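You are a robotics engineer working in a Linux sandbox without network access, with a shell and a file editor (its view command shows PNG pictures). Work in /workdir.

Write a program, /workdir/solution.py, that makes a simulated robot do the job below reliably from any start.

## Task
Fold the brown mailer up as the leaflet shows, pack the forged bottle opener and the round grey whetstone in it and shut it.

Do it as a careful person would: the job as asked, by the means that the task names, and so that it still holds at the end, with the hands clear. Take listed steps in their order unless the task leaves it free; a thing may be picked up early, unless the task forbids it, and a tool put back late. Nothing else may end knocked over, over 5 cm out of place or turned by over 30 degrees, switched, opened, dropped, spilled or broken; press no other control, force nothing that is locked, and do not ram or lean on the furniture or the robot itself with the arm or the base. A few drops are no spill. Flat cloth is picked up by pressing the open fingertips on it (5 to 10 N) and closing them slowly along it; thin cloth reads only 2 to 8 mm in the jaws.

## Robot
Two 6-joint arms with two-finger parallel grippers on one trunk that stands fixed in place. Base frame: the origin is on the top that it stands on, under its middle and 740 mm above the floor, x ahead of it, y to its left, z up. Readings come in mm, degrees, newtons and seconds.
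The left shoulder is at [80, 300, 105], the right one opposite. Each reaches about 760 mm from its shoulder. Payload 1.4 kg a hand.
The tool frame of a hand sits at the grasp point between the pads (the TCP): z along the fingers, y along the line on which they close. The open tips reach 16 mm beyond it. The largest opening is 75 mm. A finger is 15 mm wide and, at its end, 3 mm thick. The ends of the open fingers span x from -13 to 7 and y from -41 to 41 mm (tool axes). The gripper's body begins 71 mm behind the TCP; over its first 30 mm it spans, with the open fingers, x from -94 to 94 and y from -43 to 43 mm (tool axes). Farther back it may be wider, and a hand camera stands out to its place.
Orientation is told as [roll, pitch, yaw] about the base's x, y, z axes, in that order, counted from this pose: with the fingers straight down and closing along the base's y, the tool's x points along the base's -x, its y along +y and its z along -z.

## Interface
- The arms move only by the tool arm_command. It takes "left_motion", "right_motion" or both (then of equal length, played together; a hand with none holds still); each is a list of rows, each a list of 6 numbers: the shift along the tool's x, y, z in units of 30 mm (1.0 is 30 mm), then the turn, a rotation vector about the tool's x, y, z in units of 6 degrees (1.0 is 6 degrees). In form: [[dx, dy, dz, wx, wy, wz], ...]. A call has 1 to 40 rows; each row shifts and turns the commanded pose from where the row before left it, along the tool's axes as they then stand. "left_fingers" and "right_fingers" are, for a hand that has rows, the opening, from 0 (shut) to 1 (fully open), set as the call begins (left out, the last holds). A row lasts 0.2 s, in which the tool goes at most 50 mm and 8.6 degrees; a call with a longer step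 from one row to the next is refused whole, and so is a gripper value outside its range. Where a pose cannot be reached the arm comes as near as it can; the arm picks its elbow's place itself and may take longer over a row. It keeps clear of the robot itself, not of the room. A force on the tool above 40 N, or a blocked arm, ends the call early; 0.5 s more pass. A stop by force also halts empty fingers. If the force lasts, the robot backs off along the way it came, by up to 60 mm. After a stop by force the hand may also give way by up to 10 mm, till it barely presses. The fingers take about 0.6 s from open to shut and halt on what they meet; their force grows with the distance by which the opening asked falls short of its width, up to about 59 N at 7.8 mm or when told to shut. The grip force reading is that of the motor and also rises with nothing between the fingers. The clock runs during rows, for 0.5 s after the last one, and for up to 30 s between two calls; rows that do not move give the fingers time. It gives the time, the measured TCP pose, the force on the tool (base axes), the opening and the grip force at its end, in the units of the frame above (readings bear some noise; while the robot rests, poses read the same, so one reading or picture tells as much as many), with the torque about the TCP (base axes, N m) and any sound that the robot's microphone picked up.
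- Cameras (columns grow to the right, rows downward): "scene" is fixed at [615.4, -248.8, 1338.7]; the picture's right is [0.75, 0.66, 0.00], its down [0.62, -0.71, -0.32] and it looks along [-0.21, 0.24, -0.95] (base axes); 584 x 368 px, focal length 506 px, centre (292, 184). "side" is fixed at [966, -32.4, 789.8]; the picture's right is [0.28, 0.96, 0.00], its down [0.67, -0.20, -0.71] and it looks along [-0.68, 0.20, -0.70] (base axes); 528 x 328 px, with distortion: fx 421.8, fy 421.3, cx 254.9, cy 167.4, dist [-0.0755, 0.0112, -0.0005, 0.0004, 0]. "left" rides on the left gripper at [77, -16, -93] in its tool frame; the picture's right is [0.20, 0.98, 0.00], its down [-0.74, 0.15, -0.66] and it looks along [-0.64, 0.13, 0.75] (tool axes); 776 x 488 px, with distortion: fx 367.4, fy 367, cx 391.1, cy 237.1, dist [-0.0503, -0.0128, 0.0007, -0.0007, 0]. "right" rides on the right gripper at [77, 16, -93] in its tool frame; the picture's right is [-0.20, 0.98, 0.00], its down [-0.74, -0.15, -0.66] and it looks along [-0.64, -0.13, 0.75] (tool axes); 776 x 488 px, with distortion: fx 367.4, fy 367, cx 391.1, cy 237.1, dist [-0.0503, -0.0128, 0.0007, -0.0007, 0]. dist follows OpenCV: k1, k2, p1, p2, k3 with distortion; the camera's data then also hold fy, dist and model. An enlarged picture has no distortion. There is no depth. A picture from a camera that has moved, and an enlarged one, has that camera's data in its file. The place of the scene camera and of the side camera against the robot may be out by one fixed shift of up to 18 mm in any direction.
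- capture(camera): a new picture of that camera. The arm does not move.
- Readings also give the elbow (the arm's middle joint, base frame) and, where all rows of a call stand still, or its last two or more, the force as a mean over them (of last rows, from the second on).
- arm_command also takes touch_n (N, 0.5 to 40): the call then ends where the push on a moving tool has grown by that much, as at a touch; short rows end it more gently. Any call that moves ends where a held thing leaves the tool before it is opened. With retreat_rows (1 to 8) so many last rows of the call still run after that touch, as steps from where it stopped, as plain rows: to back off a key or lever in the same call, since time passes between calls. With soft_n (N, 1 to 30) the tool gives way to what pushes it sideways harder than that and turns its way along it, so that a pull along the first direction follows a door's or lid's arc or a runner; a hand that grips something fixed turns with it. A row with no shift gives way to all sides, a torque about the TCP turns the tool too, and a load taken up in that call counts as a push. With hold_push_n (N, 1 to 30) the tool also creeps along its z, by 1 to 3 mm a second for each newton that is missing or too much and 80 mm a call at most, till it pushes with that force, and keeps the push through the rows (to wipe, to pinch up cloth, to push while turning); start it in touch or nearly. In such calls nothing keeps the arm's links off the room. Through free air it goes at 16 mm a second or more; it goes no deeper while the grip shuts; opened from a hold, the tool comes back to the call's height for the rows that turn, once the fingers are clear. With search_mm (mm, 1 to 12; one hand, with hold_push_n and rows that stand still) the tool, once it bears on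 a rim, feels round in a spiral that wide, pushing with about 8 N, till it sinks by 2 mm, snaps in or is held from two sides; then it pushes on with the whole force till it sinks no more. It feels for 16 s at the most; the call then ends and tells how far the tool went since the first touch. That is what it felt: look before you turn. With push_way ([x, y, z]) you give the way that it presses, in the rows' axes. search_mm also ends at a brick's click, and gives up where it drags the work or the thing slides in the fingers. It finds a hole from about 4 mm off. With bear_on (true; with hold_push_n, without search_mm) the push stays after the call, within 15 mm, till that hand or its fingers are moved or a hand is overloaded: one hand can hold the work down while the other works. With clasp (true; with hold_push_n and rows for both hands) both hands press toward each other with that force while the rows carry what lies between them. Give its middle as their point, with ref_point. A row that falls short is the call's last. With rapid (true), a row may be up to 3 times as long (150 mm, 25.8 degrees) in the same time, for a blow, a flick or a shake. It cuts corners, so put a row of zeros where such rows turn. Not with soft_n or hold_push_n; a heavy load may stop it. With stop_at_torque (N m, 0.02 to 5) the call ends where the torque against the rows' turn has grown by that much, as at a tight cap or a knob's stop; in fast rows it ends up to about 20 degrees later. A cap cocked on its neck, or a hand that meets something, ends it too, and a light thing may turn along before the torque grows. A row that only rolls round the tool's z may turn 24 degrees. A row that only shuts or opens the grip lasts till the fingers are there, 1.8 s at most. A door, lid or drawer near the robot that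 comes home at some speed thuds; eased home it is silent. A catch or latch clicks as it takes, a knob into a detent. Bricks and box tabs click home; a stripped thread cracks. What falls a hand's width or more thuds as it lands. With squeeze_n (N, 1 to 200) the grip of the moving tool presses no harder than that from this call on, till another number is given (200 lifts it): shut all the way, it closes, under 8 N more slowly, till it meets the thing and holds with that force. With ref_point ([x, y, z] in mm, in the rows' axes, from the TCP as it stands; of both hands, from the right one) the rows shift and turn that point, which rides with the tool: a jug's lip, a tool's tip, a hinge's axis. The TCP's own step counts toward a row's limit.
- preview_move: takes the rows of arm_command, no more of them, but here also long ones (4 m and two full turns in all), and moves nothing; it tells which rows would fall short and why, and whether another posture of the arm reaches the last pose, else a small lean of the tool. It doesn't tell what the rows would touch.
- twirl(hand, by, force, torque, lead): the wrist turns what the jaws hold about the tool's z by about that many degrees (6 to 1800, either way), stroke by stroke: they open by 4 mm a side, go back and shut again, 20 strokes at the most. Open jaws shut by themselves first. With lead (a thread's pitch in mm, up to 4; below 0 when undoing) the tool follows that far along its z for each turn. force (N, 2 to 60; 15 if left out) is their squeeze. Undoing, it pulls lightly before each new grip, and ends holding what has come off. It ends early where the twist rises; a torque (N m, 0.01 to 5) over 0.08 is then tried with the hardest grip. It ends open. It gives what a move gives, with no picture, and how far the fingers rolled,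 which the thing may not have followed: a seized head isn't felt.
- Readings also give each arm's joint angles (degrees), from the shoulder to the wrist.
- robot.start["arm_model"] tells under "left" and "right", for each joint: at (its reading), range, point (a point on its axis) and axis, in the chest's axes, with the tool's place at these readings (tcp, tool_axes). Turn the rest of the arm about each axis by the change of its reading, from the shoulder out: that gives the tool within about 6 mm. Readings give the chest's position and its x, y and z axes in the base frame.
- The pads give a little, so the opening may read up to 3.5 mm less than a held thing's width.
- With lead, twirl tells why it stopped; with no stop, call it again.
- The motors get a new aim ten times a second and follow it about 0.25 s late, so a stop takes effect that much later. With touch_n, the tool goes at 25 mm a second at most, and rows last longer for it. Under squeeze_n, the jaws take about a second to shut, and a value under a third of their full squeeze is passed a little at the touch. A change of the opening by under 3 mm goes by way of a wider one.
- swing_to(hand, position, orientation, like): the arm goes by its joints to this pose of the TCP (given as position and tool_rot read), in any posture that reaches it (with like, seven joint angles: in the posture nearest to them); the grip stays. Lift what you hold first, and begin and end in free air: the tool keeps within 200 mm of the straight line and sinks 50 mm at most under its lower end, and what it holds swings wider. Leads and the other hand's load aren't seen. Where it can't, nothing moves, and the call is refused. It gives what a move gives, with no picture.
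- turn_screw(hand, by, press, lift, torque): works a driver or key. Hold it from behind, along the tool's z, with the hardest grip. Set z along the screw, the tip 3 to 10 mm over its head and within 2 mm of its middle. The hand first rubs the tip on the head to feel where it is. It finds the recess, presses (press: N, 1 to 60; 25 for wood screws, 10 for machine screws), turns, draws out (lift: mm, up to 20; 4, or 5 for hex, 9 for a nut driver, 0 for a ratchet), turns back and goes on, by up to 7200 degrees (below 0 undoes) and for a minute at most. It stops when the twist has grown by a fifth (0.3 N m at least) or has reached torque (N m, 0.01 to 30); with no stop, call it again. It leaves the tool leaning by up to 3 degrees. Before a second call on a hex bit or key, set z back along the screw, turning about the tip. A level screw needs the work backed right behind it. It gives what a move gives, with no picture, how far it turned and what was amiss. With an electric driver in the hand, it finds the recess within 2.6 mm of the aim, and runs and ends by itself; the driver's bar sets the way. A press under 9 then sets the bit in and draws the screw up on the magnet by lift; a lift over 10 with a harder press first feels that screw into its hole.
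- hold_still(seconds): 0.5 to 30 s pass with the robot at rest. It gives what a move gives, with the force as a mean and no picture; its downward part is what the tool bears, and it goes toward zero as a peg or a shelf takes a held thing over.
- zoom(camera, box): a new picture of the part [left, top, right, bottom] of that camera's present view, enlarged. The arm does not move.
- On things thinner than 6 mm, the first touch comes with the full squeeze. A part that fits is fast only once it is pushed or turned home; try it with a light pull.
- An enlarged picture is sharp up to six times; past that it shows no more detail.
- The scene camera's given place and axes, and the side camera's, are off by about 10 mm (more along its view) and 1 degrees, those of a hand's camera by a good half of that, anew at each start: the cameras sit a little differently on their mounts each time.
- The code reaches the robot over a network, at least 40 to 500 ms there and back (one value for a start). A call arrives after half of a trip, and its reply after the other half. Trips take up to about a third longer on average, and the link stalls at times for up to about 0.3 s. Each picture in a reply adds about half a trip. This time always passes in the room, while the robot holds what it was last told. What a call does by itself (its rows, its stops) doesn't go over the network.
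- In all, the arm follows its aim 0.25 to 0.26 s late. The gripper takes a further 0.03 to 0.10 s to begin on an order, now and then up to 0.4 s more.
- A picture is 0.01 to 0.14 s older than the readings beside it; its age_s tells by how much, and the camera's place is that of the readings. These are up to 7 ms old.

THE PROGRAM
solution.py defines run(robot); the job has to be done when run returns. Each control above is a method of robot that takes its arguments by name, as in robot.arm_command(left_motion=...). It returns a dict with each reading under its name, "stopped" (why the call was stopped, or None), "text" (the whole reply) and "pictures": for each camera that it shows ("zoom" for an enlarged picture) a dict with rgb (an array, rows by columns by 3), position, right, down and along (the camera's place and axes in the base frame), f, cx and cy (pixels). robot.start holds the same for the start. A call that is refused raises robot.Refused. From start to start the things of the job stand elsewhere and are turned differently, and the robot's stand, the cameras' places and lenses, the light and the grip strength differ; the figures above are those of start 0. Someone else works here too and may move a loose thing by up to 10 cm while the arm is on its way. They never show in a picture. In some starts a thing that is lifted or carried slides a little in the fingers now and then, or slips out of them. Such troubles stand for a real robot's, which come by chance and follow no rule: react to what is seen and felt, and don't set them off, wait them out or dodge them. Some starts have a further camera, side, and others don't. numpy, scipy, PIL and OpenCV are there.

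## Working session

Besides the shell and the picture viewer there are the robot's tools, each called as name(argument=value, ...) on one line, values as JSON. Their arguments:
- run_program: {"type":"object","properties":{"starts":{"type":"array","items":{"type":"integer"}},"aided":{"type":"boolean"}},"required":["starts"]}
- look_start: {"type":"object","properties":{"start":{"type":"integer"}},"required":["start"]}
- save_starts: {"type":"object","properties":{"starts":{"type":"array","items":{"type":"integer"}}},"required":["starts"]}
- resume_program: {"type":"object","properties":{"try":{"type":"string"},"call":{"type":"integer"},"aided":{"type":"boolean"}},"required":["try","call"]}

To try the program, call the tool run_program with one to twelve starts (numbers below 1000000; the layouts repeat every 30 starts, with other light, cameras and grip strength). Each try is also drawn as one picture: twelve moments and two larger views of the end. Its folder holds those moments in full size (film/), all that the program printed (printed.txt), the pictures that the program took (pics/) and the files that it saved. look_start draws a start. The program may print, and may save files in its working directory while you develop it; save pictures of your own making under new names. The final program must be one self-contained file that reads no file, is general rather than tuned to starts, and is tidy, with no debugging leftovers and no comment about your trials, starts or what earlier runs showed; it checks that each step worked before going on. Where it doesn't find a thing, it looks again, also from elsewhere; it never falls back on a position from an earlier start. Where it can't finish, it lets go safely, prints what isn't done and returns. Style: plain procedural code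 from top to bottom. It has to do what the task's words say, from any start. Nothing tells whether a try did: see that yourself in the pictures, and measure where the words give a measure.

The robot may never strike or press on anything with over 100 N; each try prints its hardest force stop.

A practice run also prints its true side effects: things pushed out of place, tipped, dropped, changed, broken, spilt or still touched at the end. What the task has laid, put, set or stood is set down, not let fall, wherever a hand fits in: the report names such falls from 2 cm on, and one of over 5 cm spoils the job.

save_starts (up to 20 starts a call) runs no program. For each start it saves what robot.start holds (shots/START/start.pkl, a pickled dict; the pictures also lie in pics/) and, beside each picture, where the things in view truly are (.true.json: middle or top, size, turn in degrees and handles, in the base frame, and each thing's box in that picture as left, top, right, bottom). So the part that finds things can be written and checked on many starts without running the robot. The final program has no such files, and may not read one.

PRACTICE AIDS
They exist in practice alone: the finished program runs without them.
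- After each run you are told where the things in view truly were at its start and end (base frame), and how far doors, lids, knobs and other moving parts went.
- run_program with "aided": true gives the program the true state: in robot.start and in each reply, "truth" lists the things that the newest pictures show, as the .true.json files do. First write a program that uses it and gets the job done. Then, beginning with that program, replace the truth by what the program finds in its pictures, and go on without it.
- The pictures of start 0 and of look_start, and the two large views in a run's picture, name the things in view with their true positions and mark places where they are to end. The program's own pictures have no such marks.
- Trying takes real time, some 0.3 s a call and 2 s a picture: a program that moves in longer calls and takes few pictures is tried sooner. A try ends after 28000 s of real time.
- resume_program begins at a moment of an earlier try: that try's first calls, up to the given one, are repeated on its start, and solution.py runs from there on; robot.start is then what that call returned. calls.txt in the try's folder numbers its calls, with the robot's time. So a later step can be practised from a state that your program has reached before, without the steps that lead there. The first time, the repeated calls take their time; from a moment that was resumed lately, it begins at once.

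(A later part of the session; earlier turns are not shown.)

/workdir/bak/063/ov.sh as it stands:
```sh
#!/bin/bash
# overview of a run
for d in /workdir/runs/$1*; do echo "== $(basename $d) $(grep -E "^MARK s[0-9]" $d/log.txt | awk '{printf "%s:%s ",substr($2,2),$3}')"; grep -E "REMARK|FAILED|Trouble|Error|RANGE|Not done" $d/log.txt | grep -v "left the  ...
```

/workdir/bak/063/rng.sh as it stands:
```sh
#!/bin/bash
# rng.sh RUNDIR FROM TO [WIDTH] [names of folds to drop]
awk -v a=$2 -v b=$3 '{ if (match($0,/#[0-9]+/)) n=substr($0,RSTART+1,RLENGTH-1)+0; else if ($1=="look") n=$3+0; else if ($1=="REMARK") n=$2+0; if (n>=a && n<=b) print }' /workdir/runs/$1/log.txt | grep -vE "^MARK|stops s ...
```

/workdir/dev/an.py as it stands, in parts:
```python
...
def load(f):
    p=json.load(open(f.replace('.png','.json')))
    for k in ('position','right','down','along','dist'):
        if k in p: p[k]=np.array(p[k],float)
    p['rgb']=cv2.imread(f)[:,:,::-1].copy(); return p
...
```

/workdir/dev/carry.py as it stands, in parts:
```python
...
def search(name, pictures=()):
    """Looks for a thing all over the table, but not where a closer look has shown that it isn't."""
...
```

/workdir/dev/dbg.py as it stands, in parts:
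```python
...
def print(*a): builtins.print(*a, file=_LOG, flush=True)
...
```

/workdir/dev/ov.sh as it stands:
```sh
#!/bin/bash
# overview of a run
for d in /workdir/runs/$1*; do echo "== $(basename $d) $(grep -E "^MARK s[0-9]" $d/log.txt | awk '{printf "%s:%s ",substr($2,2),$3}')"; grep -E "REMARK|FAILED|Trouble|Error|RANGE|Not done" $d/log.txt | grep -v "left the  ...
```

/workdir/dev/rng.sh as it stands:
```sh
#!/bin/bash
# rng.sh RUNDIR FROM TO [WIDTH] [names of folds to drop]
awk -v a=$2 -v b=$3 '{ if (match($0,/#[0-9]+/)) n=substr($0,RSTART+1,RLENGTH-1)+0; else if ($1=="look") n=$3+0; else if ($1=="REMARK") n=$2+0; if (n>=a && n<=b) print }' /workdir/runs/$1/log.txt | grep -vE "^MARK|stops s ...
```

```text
truly, parts that move: brown mailer right front ear turns from 90 (shut) to 0 (open) degrees: -0 at the start, -3.6 to 139.8 on the way, 89.4 at the end; brown mailer front wall turns from 90 (shut) to 0 (open) degrees: -0 at the start, -2.7 to 136.4 on the way, 87 at the end; brown mailer right outer wall turns from 90 (shut) to 0 (open) degrees: -0 at the start, -2.6 to 90.7 on the way, 89.5 at the end; brown mailer right wall top turns from 90 (shut) to 0 (open) degrees: 0 at the start, 0 to 89.5 on the way, 84.9 at the end; brown mailer right inner wall turns from 90 (shut) to 0 (open) degrees: 0 at the start, 0 to 120.1 on the way, 94.4 at the end; brown mailer left front ear turns from 90 (shut) to 0 (open) degrees: -0 at the start, -3.6 to 143 on the way, 89.4 at the end; brown mailer right back ear turns from 90 (shut) to 0 (open) degrees: 0 at the start, -1.5 to 144.9 on the way, 89.5 at the end; brown mailer left inner wall turns from 90 (shut) to 0 (open) degrees: 0 at the start, 0 to 117 on the way, 98.5 at the end

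start 88: the program ran to its end; ended at 884 s after 434 calls; force stops 0; side effects: none; picture: runs/065_start88/film.png
truly, at the start (base frame, mm): brown mailer middle [217.0, -16.0, 2.0], turned 111.0 degrees; forged bottle opener middle [267.0, -305.0, 9.0], turned 65.0 degrees; brown mailer inside top [214.0, -17.0, 3.0], turned 111.0 degrees; round grey whetstone middle [241.0, 286.0, 9.0], turned -154.0 degrees; brown mailer left inner wall middle [288.0, -195.0, 2.0], turned to 0.0 degrees (shut 90.0, open 0.0); brown mailer left wall top middle [276.0, -165.0, 2.0], turned to 0.0 degrees (shut 90.0, open 0.0); brown mailer left outer wall middle [264.0, -135.0, 2.0], turned to -0.0 degrees (shut 90.0, open 0.0); brown mailer left front ear middle [336.0, -96.0, 2.0], turned to -0.0 degrees (shut 90.0, open 0.0); brown mailer right front ear middle [249.0, 123.0, 2.0], turned to -0.0 degrees (shut 90.0, open 0.0); brown mailer left back ear middle [186.0, -155.0, 2.0], turned to 0.0 degrees (shut 90.0, open 0.0); brown mailer right inner wall middle [147.0, 164.0, 2.0], turned to 0.0 degrees (shut 90.0, open 0.0); brown mailer right wall top middle [159.0, 134.0, 2.0], turned to 0.0 degrees (shut 90.0, open 0.0); brown mailer right outer wall middle [171.0, 103.0, 2.0], turned to -0.0 degrees (shut 90.0, open 0.0); brown mailer front wall middle [294.0, 14.0, 2.0], turned to -0.0 degrees (shut 90.0, open 0.0); brown mailer left lid wing middle [106.0, -176.0, 2.0], turned to 0.0 degrees (shut 90.0, open 0.0); brown mailer back wall middle [141.0, -46.0, 2.0], turned to -0.0 degrees (shut 90.0, open 0.0)
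truly, at the end (base frame, mm): brown mailer middle [245.0, 1.0, 2.0], turned -88.0 degrees; forged bottle opener middle [228.0, 22.0, 12.0], turned 74.0 degrees; brown mailer inside top [249.0, 2.0, 3.0], turned -88.0 degrees; round grey whetstone middle [255.0, -37.0, 12.0], turned -97.0 degrees; brown mailer left lid wing middle [240.0, 88.0, 74.0], turned to 91.9 degrees (shut 90.0, open 0.0); brown mailer left wall top middle [242.0, 97.0, 60.0], turned to 93.3 degrees (shut 90.0, open 0.0); brown mailer right lid wing middle [245.0, -85.0, 74.0], turned to 92.9 degrees (shut 90.0, open 0.0); brown mailer right wall top middle [248.0, -94.0, 61.0], turned to 86.1 degrees (shut 90.0, open 0.0); brown mailer left outer wall middle [242.0, 100.0, 31.0], turned to 89.6 degrees (shut 90.0, open 0.0); brown mailer right outer wall middle [248.0, -97.0, 31.0], turned to 89.5 degrees (shut 90.0, open 0.0); brown mailer left front ear middle [213.0, 96.0, 29.0], turned to 89.5 degrees (shut 90.0, open 0.0); brown mailer left inner wall middle [242.0, 93.0, 31.0], turned to 85.9 degrees (shut 90.0, open 0.0); brown mailer right inner wall middle [248.0, -90.0, 32.0], turned to 93.2 degrees (shut 90.0, open 0.0); brown mailer left back ear middle [271.0, 97.0, 29.0], turned to 89.5 degrees (shut 90.0, open 0.0); brown mailer tuck flap middle [193.0, 0.0, 107.0], turned to 71.1 degrees (shut 90.0, open 0.0); brown mailer lid middle [256.0, 2.0, 91.0], turned to 52.0 degrees (shut 90.0, open 0.0)
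truly, parts that move: brown mailer left inner wall turns from 90 (shut) to 0 (open) degrees: 0 at the start, 0 to 119.7 on the way, 85.9 at the end; brown mailer left wall top turns from 90 (shut) to 0 (open) degrees: 0 at the start, 0 to 98.8 on the way, 93.3 at the end; brown mailer left outer wall turns from 90 (shut) to 0 (open) degrees: -0 at the start, -0.3 to 90.4 on the way, 89.6 at the end; brown mailer left front ear turns from 90 (shut) to 0 (open) degrees: -0 at the start, -3.2 to 144.9 on the way, 89.5 at the end; brown mailer right front ear turns from 90 (shut) to 0 (open) degrees: -0 at the start, -3.2 to 142.3 on the way, 89.5 at the end; brown mailer left back ear turns from 90 (shut) to 0 (open) degrees: 0 at the start, 0 to 141.1 on the way, 89.5 at the end; brown mailer right inner wall turns from 90 (shut) to 0 (open) degrees: 0 at the start, 0 to 120.1 on the way, 93.2 at the end; brown mailer right wall top turns from 90 (shut) to 0 (open) degrees: 0 at the start, 0 to 88.3 on the way, 86.1 at the end
```

```bash
cd /workdir; dev/ov.sh 065 900 | sed -E 's/ [0-9]+ click, click;//g'; for d in runs/065_*; do echo $d $(grep -E "DONE shut|RETRY" $d/log.txt | tail -1 | grep -oE "~?(lid|tuck|front|wing.)=[-0-9]+" | tr '\n' ' '); done
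```

```text
== 065_start62 1:16 2:40 3:40 4:103 5:139 6:179 7:194 8:209 9:255 10:296 11:305 12:414 13:435 14:449 15:474 16:499 17:524 18:556 
 151 lSTOP;

== 065_start69 1:16 2:30 3:30 4:75 5:99 6:139 7:154 8:169 
 111 lSTOP;!side wall's tabs did not click.; l235F; r236F;!mailer does not look as it should.; rRANGE; REMARK 239 ['right: row 6 (row 6: joint 4 at its end (1 is at the shoulder); short by 13.0 mm and 1.0 degre; lRANGE; l248F; l251F; l252F;!mailer does not look as it should.; l264F; r265F;!mailer does not look as it should.; lRANGE;Not done: lock the right side wall;

== 065_start75 1:16 2:30 3:30 4:84 5:108 6:147 7:162 8:177 9:222 10:263 11:272 12:293 13:314 14:328 15:353 16:378 17:403 18:481 
!lid panel stands at only 82 degrees.; rRANGE; lRANGE;

== 065_start77 1:16 2:16 3:16 4:73 5:97 6:136 7:151 8:183 9:228 10:269 11:278 12:299 13:326 14:340 15:365 16:390 17:415 18:447 
 l61F; r62F; lRANGE; 155 l meets the robot's body 14.0;!a move was stopped: out of reach.; lRANGE; 162 l meets the robot's body 12.0; 163 l meets the robot's body 7.0;

== 065_start79 1:16 2:30 3:30 4:48 5:72 6:111 7:126 8:141 9:186 10:227 11:236 12:257 13:278 14:292 15:317 16:342 17:367 18:399 


== 065_start80 1:16 2:30 3:30 4:75 5:99 6:138 7:153 8:168 9:212 10:253 11:262 12:283 13:304 14:318 15:343 16:368 17:393 18:425 
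 22 l meets the robot's body 8.0;

== 065_start81 1:16 2:16 3:192 4:248 5:272 6:312 7:327 8:342 9:387 10:429 11:438 12:459 13:480 14:494 15:519 16:544 17:569 18:646 
!whetstone is still in the way.; 284 lSTOP;!lid panel stands at only 82 degrees.; rRANGE; lRANGE;

== 065_start82 1:16 2:30 3:30 4:93 5:117 6:156 7:171 8:186 9:341 10:387 11:396 12:417 13:438 14:452 15:477 16:502 17:527 18:559 
!side wall's tabs did not click.;!side wall is not between the fingers.; rRANGE;

== 065_start83 1:16 2:30 3:30 4:75 5:99 6:138 7:153 8:168 9:219 10:261 11:270 12:291 13:312 14:326 15:351 16:376 17:401 18:435 


== 065_start86 1:16 2:16 3:16 4:70 5:94 6:134 7:149 8:164 9:210 10:251 11:260 12:281 13:302 14:316 15:341 16:366 17:391 18:470 
 106 lSTOP;!lid panel stands at only 82 degrees.; rRANGE; lRANGE;

== 065_start87 1:16 2:30 3:30 4:84 5:108 6:147 7:162 8:177 9:223 10:265 11:274 12:295 13:316 14:330 15:355 16:380 17:405 18:485 
 rRANGE;!lid panel stands at only 28 degrees.; rRANGE; lRANGE;

== 065_start88 1:16 2:16 3:16 4:72 5:96 6:135 7:150 8:165 9:211 10:254 11:263 12:291 13:312 14:326 15:351 16:376 17:401 18:434 


runs/065_start62 wing+=89 ~front=87 lid=88 wing-=91 ~tuck=91
runs/065_start69 ~front=68
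runs/065_start75 wing+=89 ~tuck=97 ~lid=82 ~front=90 wing-=92
runs/065_start77 ~front=86 wing+=91 ~lid=88 ~tuck=91 wing-=89
runs/065_start79 wing-=93 ~lid=88 ~front=88 ~tuck=91 wing+=93
runs/065_start80 wing-=96 ~front=87 ~tuck=88 ~lid=91 wing+=90
runs/065_start81 ~front=90 wing-=92 ~lid=82 wing+=91 ~tuck=97
runs/065_start82 wing+=93 ~lid=88 ~tuck=91 ~front=88 wing-=92
runs/065_start83 ~tuck=88 ~front=89 ~lid=91 wing-=92 wing+=91
runs/065_start86 ~front=87 wing+=89 lid=88 ~tuck=91 wing-=93
runs/065_start87 ~front=87 wing+=95 wing-=92 ~lid=91 ~tuck=88
runs/065_start88 ~front=91 wing-=92 ~lid=85 ~tuck=60 wing+=93
```

```bash
cd /workdir; cat > tmp/q3.py <<'E'
import pickle,sys,glob,re,numpy as np
np.set_printoptions(precision=0,suppress=True,linewidth=200)
for d in sorted(sum((glob.glob('/workdir/runs/%s*'%a) for a in sys.argv[1:]),[])):
    txt=open(d+'/log.txt').read(); L=pickle.load(open(d+'/log.pkl','rb'))
    out=d[-11:]
    for mk in('s12','s13','s17'):
        m=re.search(r'MARK %s (\d+)'%mk,txt)
        if not m: continue
        T={}
        for l in L:
            if l[0]<=int(m.group(1)):
                for t in l[2].get('truth') or []: T[t['name']]=t
        b=T['brown mailer']; c,s=np.cos(np.radians(b['yaw'])),np.sin(np.radians(b['yaw'])); R=np.array([[c,-s],[s,c]])
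        f=lambda t:(np.array(t['centre'][:2])-b['centre'][:2])@R
        o,w=T['forged bottle opener'],T['round grey whetstone']; a=(o['yaw']-b['yaw']+180)%360-180
        out+=' | O %s %4.0f'%(f(o),a)+(' S %s z%d'%(f(w),w['centre'][2]) if mk!='s12' else '')
    tr=re.findall(r'tray \[\[([^\]]*)\]',txt)
    print(out,'lid',re.findall(r'lid=(\d+)',txt)[-1:], re.findall(r'lifted (-?\d+)',txt)[-2:-1])
E
python3 tmp/q3.py 063_start{60,63,72,76} 065; grep -n "OPENER" dev/find.py | head; sed -n 1,30p dev/find.py | cut -c1-170
```

```text
063_start60 | O [ 25. -12.]   18 | O [ 25. -12.]   20 S [-31.   6.] z12 | O [ 25. -11.]   20 S [-30.   7.] z12 lid ['88'] ['-1']
063_start63 | O [ 26. -17.]   16 | O [ 25. -19.]   18 S [-32.   1.] z12 | O [ 26. -18.]   18 S [-31.   2.] z12 lid ['88'] ['1']
063_start72 | O [ 21. -14.]   17 | O [ 21. -13.]   17 S [-31.  -3.] z22 | O [ 21. -14.]   18 S [-32.  -1.] z21 lid ['88'] ['8']
063_start76 | O [ 25. -17.]   16 | O [ 25. -17.]   16 S [-28.   0.] z20 | O [ 25. -18.]   16 S [-28.   1.] z20 lid ['88'] ['1']
065_start62 | O [-22. -18.]  161 | O [-22. -18.]  161 S [39.  1.] z12 | O [-22. -18.]  161 S [38. -0.] z12 lid ['88'] ['-1']
065_start69 lid ['0'] []
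065_start75 | O [-11. -18.]  163 | O [-12. -19.]  162 S [39.  4.] z12 | O [-11. -19.]  159 S [40.  2.] z12 lid ['82'] ['-2']
065_start77 | O [ 23. -16.]   16 | O [ 24. -17.]   18 S [-38.   2.] z12 | O [ 22. -18.]   18 S [-39.   1.] z12 lid ['88'] ['1']
065_start79 | O [ 24. -18.]   15 | O [ 24. -18.]   15 S [-23.  -0.] z21 | O [ 25. -18.]   16 S [-24.   2.] z20 lid ['88'] ['0']
065_start80 | O [ -9. -16.]  164 | O [-11. -17.]  162 S [47.  2.] z12 | O [-10. -18.]  161 S [47.  2.] z12 lid ['91'] ['-5']
065_start81 | O [-24. -21.]  164 | O [-23. -22.]  163 S [35. -2.] z12 | O [-23. -22.]  163 S [35. -2.] z12 lid ['82'] ['1']
065_start82 | O [ 25. -13.]   16 | O [ 25. -14.]   18 S [-37.   4.] z12 | O [ 24. -13.]   17 S [-36.   5.] z12 lid ['88'] ['-0']
065_start83 | O [ -1. -11.]  165 | O [ -1. -11.]  166 S [37.  9.] z21 | O [ -0. -11.]  166 S [37. 12.] z20 lid ['91'] ['-0']
065_start86 | O [-22. -20.]  162 | O [-22. -21.]  162 S [38.  6.] z12 | O [-22. -21.]  162 S [38.  6.] z12 lid ['88'] ['-0']
065_start87 | O [-19. -17.]  162 | O [-19. -19.]  159 S [40. -2.] z12 | O [-19. -18.]  159 S [40. -1.] z12 lid ['91'] ['2']
065_start88 | O [-21. -19.]  162 | O [-22. -19.]  163 S [38.  7.] z12 | O [-21. -18.]  163 S [38.  8.] z12 lid ['85'] ['-7']
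83:OPENER, STONE = "bottle opener", "whetstone"
100:    colour, valid = from_above(pic, centre, half + reach, cell, level + (8.5 if name == OPENER else 13))
105:    if name == OPENER:


CARD_TINT = np.array([0.12, 0.17])


def robot_mask(pic, skip=None):
    """Where the robot stands in a picture."""
    limbs = [([10, 0, 0], [10, 0, 50], 55), ([10, 0, 0], [10, 0, 1000], 25)]
    for hand, s in SIDE.items():
        place, axes = forward(hand, joints_now(hand))
        foot, elbow, wrist = np.array([60, 300 * s, 0]), state["reply"][hand + "_elbow"], place - axes @ TOOL
        limbs += [(foot - [0, 70, 0], foot + [0, 70, 0], 45), (foot, foot + 130 * UP, 55), (foot + 105 * UP, elbow, 45)]
        if hand != skip:
            limbs += [(elbow, wrist, 55), (wrist, place - 80 * axes[:, 2], 75), (wrist, place, 45), (wrist, place + axes @ [87, 0, -105], 25)]
    mask = np.zeros(pic["rgb"].shape[:2], np.uint8)
    for a, b, radius in limbs:
        for (u, v), depth in zip(*project(pic, np.linspace(a, b, 24))):
            if depth > 100 and max(abs(u), abs(v)) < 3000:
                cv2.circle(mask, (int(u), int(v)), int(pic["f"] * radius / depth), 1, -1)
    return mask


def picture(camera):
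    """A new picture with its camera in the base frame, and with a mask of the robot."""
    if camera not in SIDE:
        pic = call("capture", camera=camera)["pictures"][camera]
        return {**pic, "mask": robot_mask(pic), "position": pic["position"] + state["shift"][camera]}
    pic = tool_view(camera)
    place, axes = forward(camera, joints_now(camera) + offsets(camera))
    pic = {**moved(pic, axes, place, np.zeros(3)), "mask": finger_mask(pic, width(camera))}
```

```bash
cd /workdir; D='fe|be|outer|top|inner'; dev/rng.sh 065_start88 378 440 140 "$D" | grep -v "^swept\|^ *outer"; echo;  dev/rng.sh 065_start87 406 440 140 "$D"| grep -v "^swept\|^ *outer"
```

```text
 look left 378 329 0.70 [245.9 -3.7 -90.3] 
 look right 381 386 0.75 [245. -2.7 -90.6] back=87(1) lid=-3(1) tuck=-0(2)
over #381 R [126 8 206] w34 off [0 1 -10] | [251 -2 -91] front=87 wing-=92 back=87 wing+=93
astride #382 R [46 69 176] w34 off [1 0 -5] | [251 -2 -91] front=87 wing-=92 back=87 wing+=93
bent #384 R [45 21 160] w2 off [0 2 -2] | [250 -3 -91] front=87 wing-=92 lid=14 tuck=74 wing+=93
 look right 389 181 0.74 [246. -2. -90.5] back=88(1) lid=-1(2) tuck=40(1)
above #389 R [38 63 212] w0 off [1 3 -11] | [256 0 -88] front=87 wing-=92 back=90 tuck=40 wing+=93
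dwelt #398 R [36 18 134] w0 off [1 4 -6] | [256 1 -88] front=87 wing-=92 lid=13 tuck=134 wing+=93
off #399 R [124 -7 198] w0 off [-1 3 -7] | [256 1 -88] front=87 wing-=92 back=91 lid=10 tuck=79 wing+=93
 look left 401 449 0.58 [245.7 -1.5 -87.8] back=93(1) lid=5(1) tuck=84(1)
tuck #401 R [123 -14 198] w0 off [-1 3 -7] | [255 1 -88] wing-=92 lid=10 tuck=79 wing+=93
DONE fold the tuck #401 | [255 1 -88] wing-=92 lid=10 tuck=79 wing+=93
 look left 403 458 0.58 [244.7 -1.7 -88. ] back=93(1) lid=6(1) tuck=83(1)
 look right 404 331 0.79 [247. -0.9 -87.8] back=92(1) lid=8(2) tuck=79(1)
over #404 R [91 9 198] w22 off [0 1 -9] | [255 1 -88] wing-=92 lid=10 tuck=79 wing+=93
 REMARK 411 ['stopped in row 2 (right hand): the held thing left the tool; the commanded pose is now the measured one']
half #412 R [0 -24 119] w19 off [0 2 1] | [255 1 -88] front=87 wing-=92 back=91 lid=52 tuck=101 wing+=93
backed #414 L [5 65 43] w0 off [0 6 1] | [256 1 -88] front=87 wing-=92 back=91 lid=52 tuck=90 wing+=93
wide #416 R [0 -33 108] w72 off [0 2 -2] | [255 1 -88] front=87 wing-=92 back=91 lid=55 tuck=78 wing+=93
pinch #417 R [0 -27 104] w58 off [0 3 -1] | [253 1 -87] front=87 wing-=92 back=91 lid=52 tuck=84 wing+=93
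pinch #418 R [0 -26 103] w49 off [0 0 0] | [252 1 -87] front=87 wing-=92 back=91 lid=54 tuck=93 wing+=93
pinch #419 R [1 -21 102] w41 off [1 0 0] | [252 1 -87] front=87 wing-=92 back=91 lid=53 tuck=111 wing+=93
pinch #420 R [1 -19 102] w36 off [1 -1 0] | [252 1 -87] front=87 wing-=92 back=91 lid=54 tuck=119 wing+=93
pinch #421 R [1 -16 102] w28 off [1 -2 1] | [252 1 -87] front=87 wing-=92 back=91 lid=53 tuck=132 wing+=93
lid 58 #422 R [0 -17 100] w30 off [0 3 7] | [252 1 -87] front=87 wing-=92 back=91 lid=54 tuck=131 wing+=93
lid 65 #423 R [0 -20 95] w31 off [0 4 9] | [252 1 -87] front=87 wing-=92 back=91 lid=59 tuck=130 wing+=93
lid 72 #424 R [0 -24 87] w31 off [0 3 9] | [251 1 -87] front=87 wing-=92 back=91 lid=67 tuck=128 wing+=93
opened #425 R [1 -42 76] w69 off [1 4 5] | [244 1 -88] front=88 wing-=92 back=91 lid=67 tuck=86 wing+=93
lid 78 3 #427 R [1 -49 64] w70 off [1 0 0] | [244 1 -88] front=88 wing-=92 back=91 lid=81 tuck=68 wing+=93
lid 84 3 #428 R [1 -49 62] w70 off [1 1 5] | [244 1 -88] front=88 wing-=92 back=91 lid=83 tuck=61 wing+=93
lid 90 3 #429 R [1 -47 59] w70 off [1 3 9] | [245 1 -88] front=91 wing-=92 back=91 lid=85 tuck=60 wing+=93
lid 90 6 #430 R [1 -49 59] w70 off [1 2 9] | [245 1 -88] front=91 wing-=92 back=91 lid=85 tuck=60 wing+=93
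 look left 434 275 0.49 [240.6 -2.8 -89.2] lid=91(1)
free #434 R [184 -5 148] w70 off [0 -1 -2] | [245 1 -88] wing-=92 wing+=93
DONE shut the lid #434 | [245 1 -88] wing-=92 wing+=93

 look left 407 541 0.72 [245.9 -1.9 -89.7] back=91(1) lid=0(1) tuck=82(1)
 look right 408 348 0.77 [246.9 -0.5 -89.5] back=92(1) lid=1(2) tuck=79(1)
over #408 R [96 14 203] w22 off [3 3 -3] | [250 -7 -91] wing+=95 wing-=93 lid=3 tuck=79
half #415 R [2 -24 121] w22 off [2 1 3] | [250 -7 -91] front=87 back=91 wing+=95 wing-=93 lid=49 tuck=90
backed #417 L [8 64 45] w0 off [3 5 3] | [250 -7 -91] front=87 back=91 wing+=95 wing-=93 lid=49 tuck=90
wide #419 R [2 -26 109] w72 off [2 10 -1] | [250 -7 -91] front=87 back=91 wing+=95 wing-=93 lid=46 tuck=78
pinch #420 R [3 -25 106] w58 off [3 5 1] | [248 -7 -91] front=87 back=91 wing+=95 wing-=93 lid=48 tuck=88
pinch #421 R [4 -23 105] w51 off [4 3 2] | [248 -7 -91] front=87 back=91 wing+=95 wing-=93 lid=48 tuck=97
pinch #422 R [4 -20 104] w43 off [4 1 2] | [248 -7 -91] front=87 back=91 wing+=95 wing-=93 lid=50 tuck=108
pinch #423 R [4 -17 103] w34 off [4 0 2] | [247 -7 -91] front=87 back=91 wing+=95 wing-=93 lid=50 tuck=121
pinch #424 R [4 -13 104] w29 off [4 1 3] | [247 -7 -91] front=87 back=91 wing+=95 wing-=93 lid=49 tuck=134
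lid 58 #425 R [3 -13 103] w28 off [3 7 9] | [246 -7 -91] front=87 back=91 wing+=95 wing-=93 lid=48 tuck=137
lid 65 #426 R [3 -15 99] w29 off [3 9 13] | [246 -7 -91] front=87 back=91 wing+=95 wing-=93 lid=51 tuck=137
 REMARK 427 ['stopped in row 2 (right hand): the held thing left the tool; the commanded pose is now the measured one']
lid 72 #428 R [2 -20 87] w31 off [2 7 8] | [245 -7 -91] front=87 back=91 wing+=95 wing-=93 lid=62 tuck=136
opened #429 R [2 -38 78] w70 off [2 9 6] | [238 -6 -92] front=87 back=91 wing+=95 wing-=93 lid=60 tuck=98
lid 78 3 #431 R [2 -38 76] w70 off [2 11 12] | [238 -6 -92] front=87 back=91 wing+=95 wing-=93 lid=60 tuck=98
lid 84 3 #432 R [1 -37 75] w71 off [1 13 18] | [238 -6 -92] front=87 back=91 wing+=95 wing-=93 lid=60 tuck=98
lid 90 3 #433 R [-3 -35 74] w71 off [-3 15 24] | [239 -3 -92] front=87 back=91 wing+=95 wing-=93 lid=60 tuck=98
lid 90 6 #434 R [-2 -35 72] w71 off [-2 15 23] | [239 -3 -92] front=87 back=91 wing+=95 wing-=93 lid=60 tuck=98
 REMARK 436 ['stopped in row 4 (right hand): the held thing left the tool; the commanded pose is now the measured one']
 look left 439 315 0.64 [233.3 0.9 -89.5] lid=28(0)
Trouble: the lid panel stands at only 28 degrees.
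RETRY #439 | [233 -6 -92] wing+=95 wing-=93
 RANGE right [-6. -18.3 106.1 89.2 52.6 -39.2]
 RANGE right [-6. -17.4 102.6 91.9 52.6 -39.2]
 RANGE right [-6. -16.5 98.9 94.6 52.6 -39.2]
 RANGE left [-2.1 -20.3 102.2 88.4 50.9 -37. ]
 RANGE left [-2.1 -19.2 98.5 91.1 50.9 -37. ]
 again scene [238.3 -4.1 -92.5] 0.87999594
```

```bash
cd /workdir; for d in runs/063_start{60,63,72,76} runs/065_*; do grep -E -B2 -A0 "^free #.* R |lid panel" $d/log.txt | grep "look left" | sed -E "s/ chg.*\] lid/ lid/; s/   look left//" | tr '\n' ';'; grep -E "^lid (72|90 6)" $d/log.txt | sed -E 's/^lid ([0-9]+).* R \[[^]]*\] w[0-9]+ off (\[[^]]*\]).* ~?lid=([0-9]+).*/\1 \2 \3/' | tr -s ' ' | tr '\n' ';'; echo " ${d: -2}"; done; cat dev/rl.py; python3 - <<'E'
import cv2,numpy as np,glob
f=['runs/065_start88/fit_434.jpg','runs/065_start75/fit_481.jpg','runs/065_start77/fit_447.jpg','runs/065_start86/fit_470.jpg']
I=[cv2.resize(cv2.imread('/workdir/'+x),(582,366)) for x in f]
cv2.imwrite('/workdir/tmp/s.png',np.vstack([np.hstack(I[:2]),np.hstack(I[2:])]))
E
```

```text
 418 good 411 0.77 lid=87(0);72 [0 4 6] 67;90 [2 3 1] 88; 60
 435 good 507 0.84 lid=89(0);72 [4 2 6] 70;90 [4 2 4] 88; 63
 434 good 486 0.84 lid=86(0);72 [2 1 2] 71;90 [3 3 2] 88; 72
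 435 good 430 0.86 lid=86(0);72 [0 3 6] 68;90 [1 6 3] 88; 76
 556 good 496 0.87 lid=89(0);72 [ 6 -3 11] 66;90 [ 6 -2 2] 88; 62
 69
 436 good 403 0.86 lid=82(0); 481 good 231 0.58 lid=93(1);72 [ 2 -2 -1] 77;90 [ 2 9 10] 82;72 [6 8 9] 82;90 [-27 20 43] 82; 75
 447 good 455 0.81 lid=88(0);72 [4 4 4] 69;90 [6 4 2] 88; 77
 399 good 410 0.80 lid=89(1);72 [1 3 3] 70;90 [2 4 3] 88; 79
 425 good 515 0.87 lid=90(0);72 [1 6 2] 70;90 [2 2 0] 91; 80
 601 good 442 0.81 lid=82(0); 646 good 343 0.66 lid=84(1);72 [ 4 1 -5] 78;90 [3 8 7] 82;72 [10 12 6] 82;90 [-32 19 39] 82; 81
 559 good 462 0.86 lid=93(1);72 [-1 -1 2] 73;90 [2 2 3] 88; 82
 435 good 446 0.77 lid=90(1);72 [2 2 0] 73;90 [ 4 4 -1] 91; 83
 425 good 458 0.85 lid=82(0); 470 good 238 0.70 lid=97(1);72 [0 3 5] 68;90 [0 5 7] 82;72 [ 8 5 -2] 87;90 [-10 13 28] 89; 86
 439 good 315 0.64 lid=28(0); 485 good 434 0.88 lid=86(0);72 [2 7 8] 62;90 [-2 15 23] 60;72 [3 4 5] 68;90 [4 4 1] 91; 87
 434 good 275 0.49 lid=91(1);72 [0 3 9] 67;90 [1 2 9] 85; 88
"""rl.py RUN:CALL,CALL 'loose dict' ['fold overrides']: replays looks"""
import sys; exec(open('/workdir/dev/ft.py').read().split("if __name__")[0].replace("L[i][3],T","(L[i-1][3],L[i][3]),T"))
def replay(arg,loose,over={},ims=None,**k):
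    global call
    for name,h,p,(S0,S1),T in cases(arg):
        import copy; state.clear(); state.update(copy.deepcopy(S0)); state['folds']={**S1['folds'],**over}; call=lambda *a,**k:{'pictures':{h:p}}
        doubt(2,1); t=time.time(); f=look(h,loose,**k); F={TN[k]:t['now'] for k,t in T.items() if k in TN}
        print(arg.split(':')[0][4:],name[4:],h[0],'none' if f is None else '%d %.2f '%(f['good'],f['share'])+' '.join('%s=%.0f(%.0f)/%.0f[%d/%d]'%(n,f['folds'][n],s,F[n],f['hits'][NAMES.index(n)],f['seen'][NAMES.index(n)]) for n,s in zip(loose,f['sd'][6:])),'%.1fs'%(time.time()-t))
        if f and ims is not None: ims.append(draw(f,name))
def sheet(ims):
    c=2 if len(ims)<=4 else 3; ims+=[ims[0]*0]*(-len(ims)%c); im=np.vstack([np.hstack(ims[i:i+c]) for i in range(0,len(ims),c)]); k=min(1400/im.shape[1],1)
    cv2.imwrite('/workdir/tmp/s.png',cv2.resize(im,None,fx=k,fy=k,interpolation=cv2.INTER_AREA))
```

View /workdir/tmp/s.png

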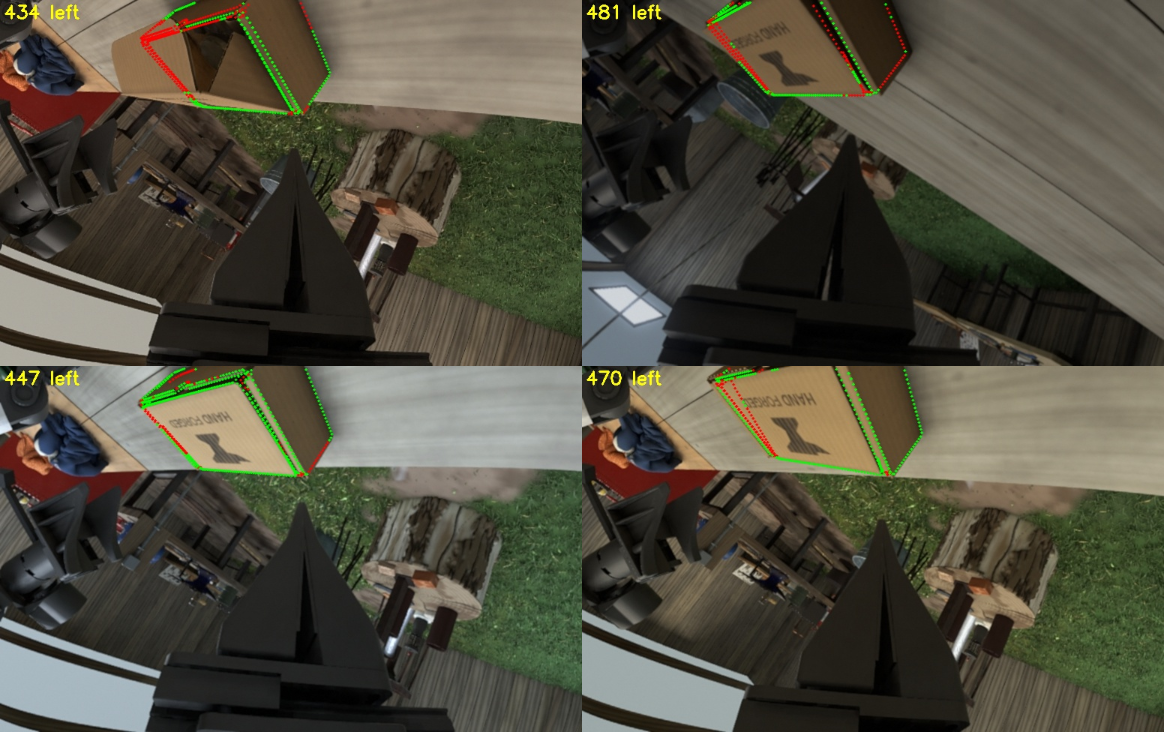

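```bash
cd /workdir; for s in 62 75 77 79 80 81 82 83 86 87 88; do echo $s $(grep -E "^down #" runs/065_start$s/log.txt | tail -2 | sed -E 's/down #[0-9]+ t[0-9]+ //; s/ \| box.*//' | tr '\n' ';') $(grep -E "tray \[" runs/065_start$s/log.txt | tail -2 | sed -E 's/.*tray \[\[ *[-0-9.]+ +([-0-9.]+) .* ([-0-9.]+) +([-0-9.]+) +([-0-9.]+) *\]/room \1 hd \2 lean \3 \4/' | tr '\n' ';'); done; echo; dev/rng.sh 065_start62 306 414 150 'fe|be|outer|top|inner|front|back' | head -8; grep -E "^   (grasp|near|search|park)" runs/065_start62/log.txt | cut -c1-150 | sed -n 3,30p; echo; grep -E "^   (grasp|near|search|park|leaflet)" runs/065_start81/log.txt | cut -c1-150 | head -30
```

```text
62 L [-19 -11 13] w16 off [-10 0 5];L [34 16 16] w53 off [-8 3 10]; room 2.6 hd 74.5 lean 30. -8.;room 6.1 hd -176.9 lean 30. 8.;
75 L [-18 -13 20] w17 off [-4 -1 5];L [38 15 14] w54 off [0 1 8]; room 3.5 hd 73.2 lean 10. 0.;room 6.1 hd -179.9 lean 30. 8.;
77 R [ 24 -11 18] w17 off [ 8 -1 3];L [-38 15 18] w54 off [-4 -1 12]; room 4.8 hd -72.9 lean 10. 0.;room 6.1 hd -180.3 lean 30. -8.;
79 L [ 38 -11 22] w16 off [11 3 10];L [-27 14 22] w53 off [3 2 7]; room 2.6 hd 106.7 lean 15. 0.;room 5.7 hd -177. lean 30. 0.;
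80 L [-17 -13 18] w16 off [-5 1 2];L [40 19 13] w53 off [3 5 7]; room 3.3 hd 73.1 lean 10. 0.;room 6.1 hd -180.3 lean 30. 8.;
81 R [-30 -12 14] w17 off [-3 0 2];R [41 19 16] w54 off [ 5 4 10]; room 2.5 hd 254. lean 15. 0.;room 6.1 hd -180.7 lean 30. 8.;
82 L [30 -6 18] w17 off [4 3 5];L [-38 17 14] w54 off [-1 3 7]; room 3.2 hd 106.8 lean 20. 0.;room 6.1 hd -179.5 lean 30. -8.;
83 L [-5 -5 14] w16 off [4 0 9];L [34 16 23] w54 off [ 2 5 12]; room 3.2 hd 75.6 lean 25. -8.;room 4.7 hd -180.3 lean 30. 0.;
86 R [-28 -6 14] w16 off [-2 2 2];L [34 14 16] w54 off [-6 0 10]; room 4.1 hd 252.9 lean 15. 0.;room 6.1 hd -180.4 lean 30. 8.;
87 L [-21 -13 11] w17 off [-5 -4 3];L [37 18 11] w53 off [0 3 5]; room 3.4 hd 73.6 lean 30. -8.;room 6.1 hd -179.4 lean 30. 8.;
88 R [-21 -11 22] w16 off [-1 0 4];L [35 13 10] w54 off [-4 -3 4]; room 4. hd 253.6 lean 15. 0.;room 6.1 hd -180. lean 30. 8.;

lifted -1 #403 L [-402 216 24] w16 off [-1 -6 -3] | [288 -5 -85] 
gate #404 L [-235 45 94] w16 off [-5 -3 -2] | [288 -5 -85] 
 look left 405 217 0.85 [262.4 -3.5 -88.5](1)(1)
 tray [[0.5 2.6 249.7 11.6 8.5 74.5 30. -8. ]
 [1.6 3.1 254.6 8.7 5. 77.5 25. -8. ]]
over #407 L [-27 -14 91] w16 off [-11 -2 -12] | [288 -5 -85] 
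in #408 L [-20 -13 42] w16 off [-12 -2 -12] | [288 -5 -85] 
down #409 L [-19 -11 13] w16 off [-10 0 5] | [288 -4 -85] 
   grasp bottle opener ('left', -35, 0, 17, 0)
   near [ 120. -154.  295.] 0.52745634 [ 112. -104.  115.]
   grasp bottle opener ('left', -15, 180, 17, 0)
   near [ 108. -128.  120.] 0.5904189 [ 120. -154.  295.]
   grasp bottle opener ('left', -15, 0, 17, 0)
   near [ 108. -126.  120.] 0.59655005 [ 108. -128.  120.]
   park [ 490.   420.  -164.4] 20.13838787997952
   grasp bottle opener ('left', 8, 0, 25, 0)
   near [516.3 424.5  10. ] 0.5607621 [ 506.3  424.5 -164.4]
   grasp bottle opener ('left', 8, 180, 25, 0)
   near [482.3 420.5 185. ] 0.38869292 [516.3 424.5  10. ]
   search bottle opener (array([204., -20., 265.]), np.float32(0.5349016))
   search bottle opener (array([204., -20., 265.]), np.float32(0.5349016))
   search bottle opener (array([204., -20., 265.]), np.float32(0.5349016))
   search bottle opener (array([204., -20., 265.]), np.float32(0.5349016))
   search bottle opener (array([204., -20., 265.]), np.float32(0.5349016))
   search bottle opener (array([268., 112.,   0.]), np.float32(0.5772319))
   search bottle opener (array([268., 112.,   0.]), np.float32(0.5772319))
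   search bottle opener (array([268., 112.,   0.]), np.float32(0.5772319))
   search bottle opener (array([268., 112.,   0.]), np.float32(0.5772319))
   search bottle opener (array([268., 112.,   0.]), np.float32(0.5772319))
   search bottle opener (array([268., 112.,   0.]), np.float32(0.5772319))
   search bottle opener (array([268., 112.,   0.]), np.float32(0.5772319))
   grasp bottle opener ('left', 8, 180, 25, 0)
   near [326. -12. 280.] 0.40304446 [268. 112.   0.]
   search bottle opener (array([468., 412., 195.]), np.float32(0.5382489))
   search bottle opener (array([468., 412., 195.]), np.float32(0.5382489))
   search bottle opener (array([468., 412., 195.]), np.float32(0.5382489))

   leaflet [-120.   50.   80.] 0.8044314961774008 {'scene': array([10., -5.,  0.]), 'side': array([-10., -25.,   0.])}
   search bottle opener (array([-276., -408.,  210.]), np.float32(0.5201526))
   search bottle opener (array([  40., -576.,  285.]), np.float32(0.6113171))
   search bottle opener (array([  52., -560.,  275.]), np.float32(0.85001826))
   search whetstone (array([168., 124.,   0.]), np.float32(0.77625465))
   grasp whetstone ('right', 0, np.float64(-104.29032508181773), 25, 0)
   near [168. 166.   0.] 0.573792 [168. 124.   0.]
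   grasp whetstone ('right', 0, np.float64(-103.04848306828667), 25, 0)
   near [172. 154.   0.] 0.63361984 [168. 166.   0.]
   grasp whetstone ('right', 0, np.float64(-103.85793767576139), 25, 0)
   near [180. 148.   0.] 0.5952573 [172. 154.   0.]
   grasp whetstone ('right', 0, np.float64(-104.99507912917599), 25, 0)
   near [188. 140.   0.] 0.61043537 [180. 148.   0.]
   grasp whetstone ('right', 0, np.float64(-106.22019369560279), 25, 0)
   near [196. 134.   0.] 0.6204884 [188. 140.   0.]
   grasp whetstone ('right', 0, np.float64(-107.39911574409267), 25, 0)
   near [202. 130.   0.] 0.62750196 [196. 134.   0.]
   grasp whetstone ('right', 0, np.float64(-108.274905162316), 25, 0)
   near [210. 120.   0.] 0.6398138 [202. 130.   0.]
   grasp whetstone ('right', 0, np.float64(-109.6538240580533), 25, 0)
   near [230. 104.   0.] 0.64785933 [210. 120.   0.]
   grasp whetstone ('right', 0, np.float64(-112.82097250935237), 25, 0)
   near [244.  92.   0.] 0.6485168 [230. 104.   0.]
   grasp whetstone ('right', 0, np.float64(-115.14478563067894), 25, 0)
   near [256.  80.   0.] 0.6544663 [244.  92.   0.]
   grasp whetstone ('right', 0, np.float64(-117.28420729362306), 25, 0)
   near [272.  60.   0.] 0.6665752 [256.  80.   0.]
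   grasp whetstone ('right', 0, np.float64(-120.49335840247566), 25, 0)
   near [286.  40.   0.] 0.6809727 [272.  60.   0.]
   grasp whetstone ('right', 0, np.float64(-123.61222004737097), 25, 0)
```

```bash
cd /workdir; ls; ls dev; wc -l dev/{model,fit,arm,see,find,job,fold,carry,pack,main,dbg,e30}.py
```

```text
bak
dev
pics
runs
shots
solution.py
start0
tmp
an.py
arm.py
build.py
carry.py
clear.py
dbg.py
dry.py
e1.py
e10.py
e11.py
e12.py
e13.py
e14.py
e15.py
e16.py
e17.py
e18.py
e19.py
e2.py
e20.py
e21.py
e22.py
e23.py
e24.py
e25.py
e26.py
e27.py
e28.py
e29.py
e3.py
e30.py
e31.py
e32.py
e33.py
e34.py
e35.py
e4.py
e5.py
e6.py
e7.py
e8.py
e9.py
find.py
fit.py
fit_old.py
fold.py
ft.py
job.py
kin.py
last.sh
lib0.py
lid.sh
ll.sh
logs.sh
lp.sh
main.py
model.py
model_old.py
opt.py
ov.sh
pack.py
rep.py
rl.py
rng.sh
see.py
selfc.py
selffit.py
sheet.py
sides.sh
sim.py
util.py
vt.py
where.py
   135 dev/model.py
   137 dev/fit.py
   253 dev/arm.py
   142 dev/see.py
   133 dev/find.py
   235 dev/job.py
   318 dev/fold.py
   407 dev/carry.py
   156 dev/pack.py
    94 dev/main.py
    56 dev/dbg.py
     6 dev/e30.py
  2072 total
```

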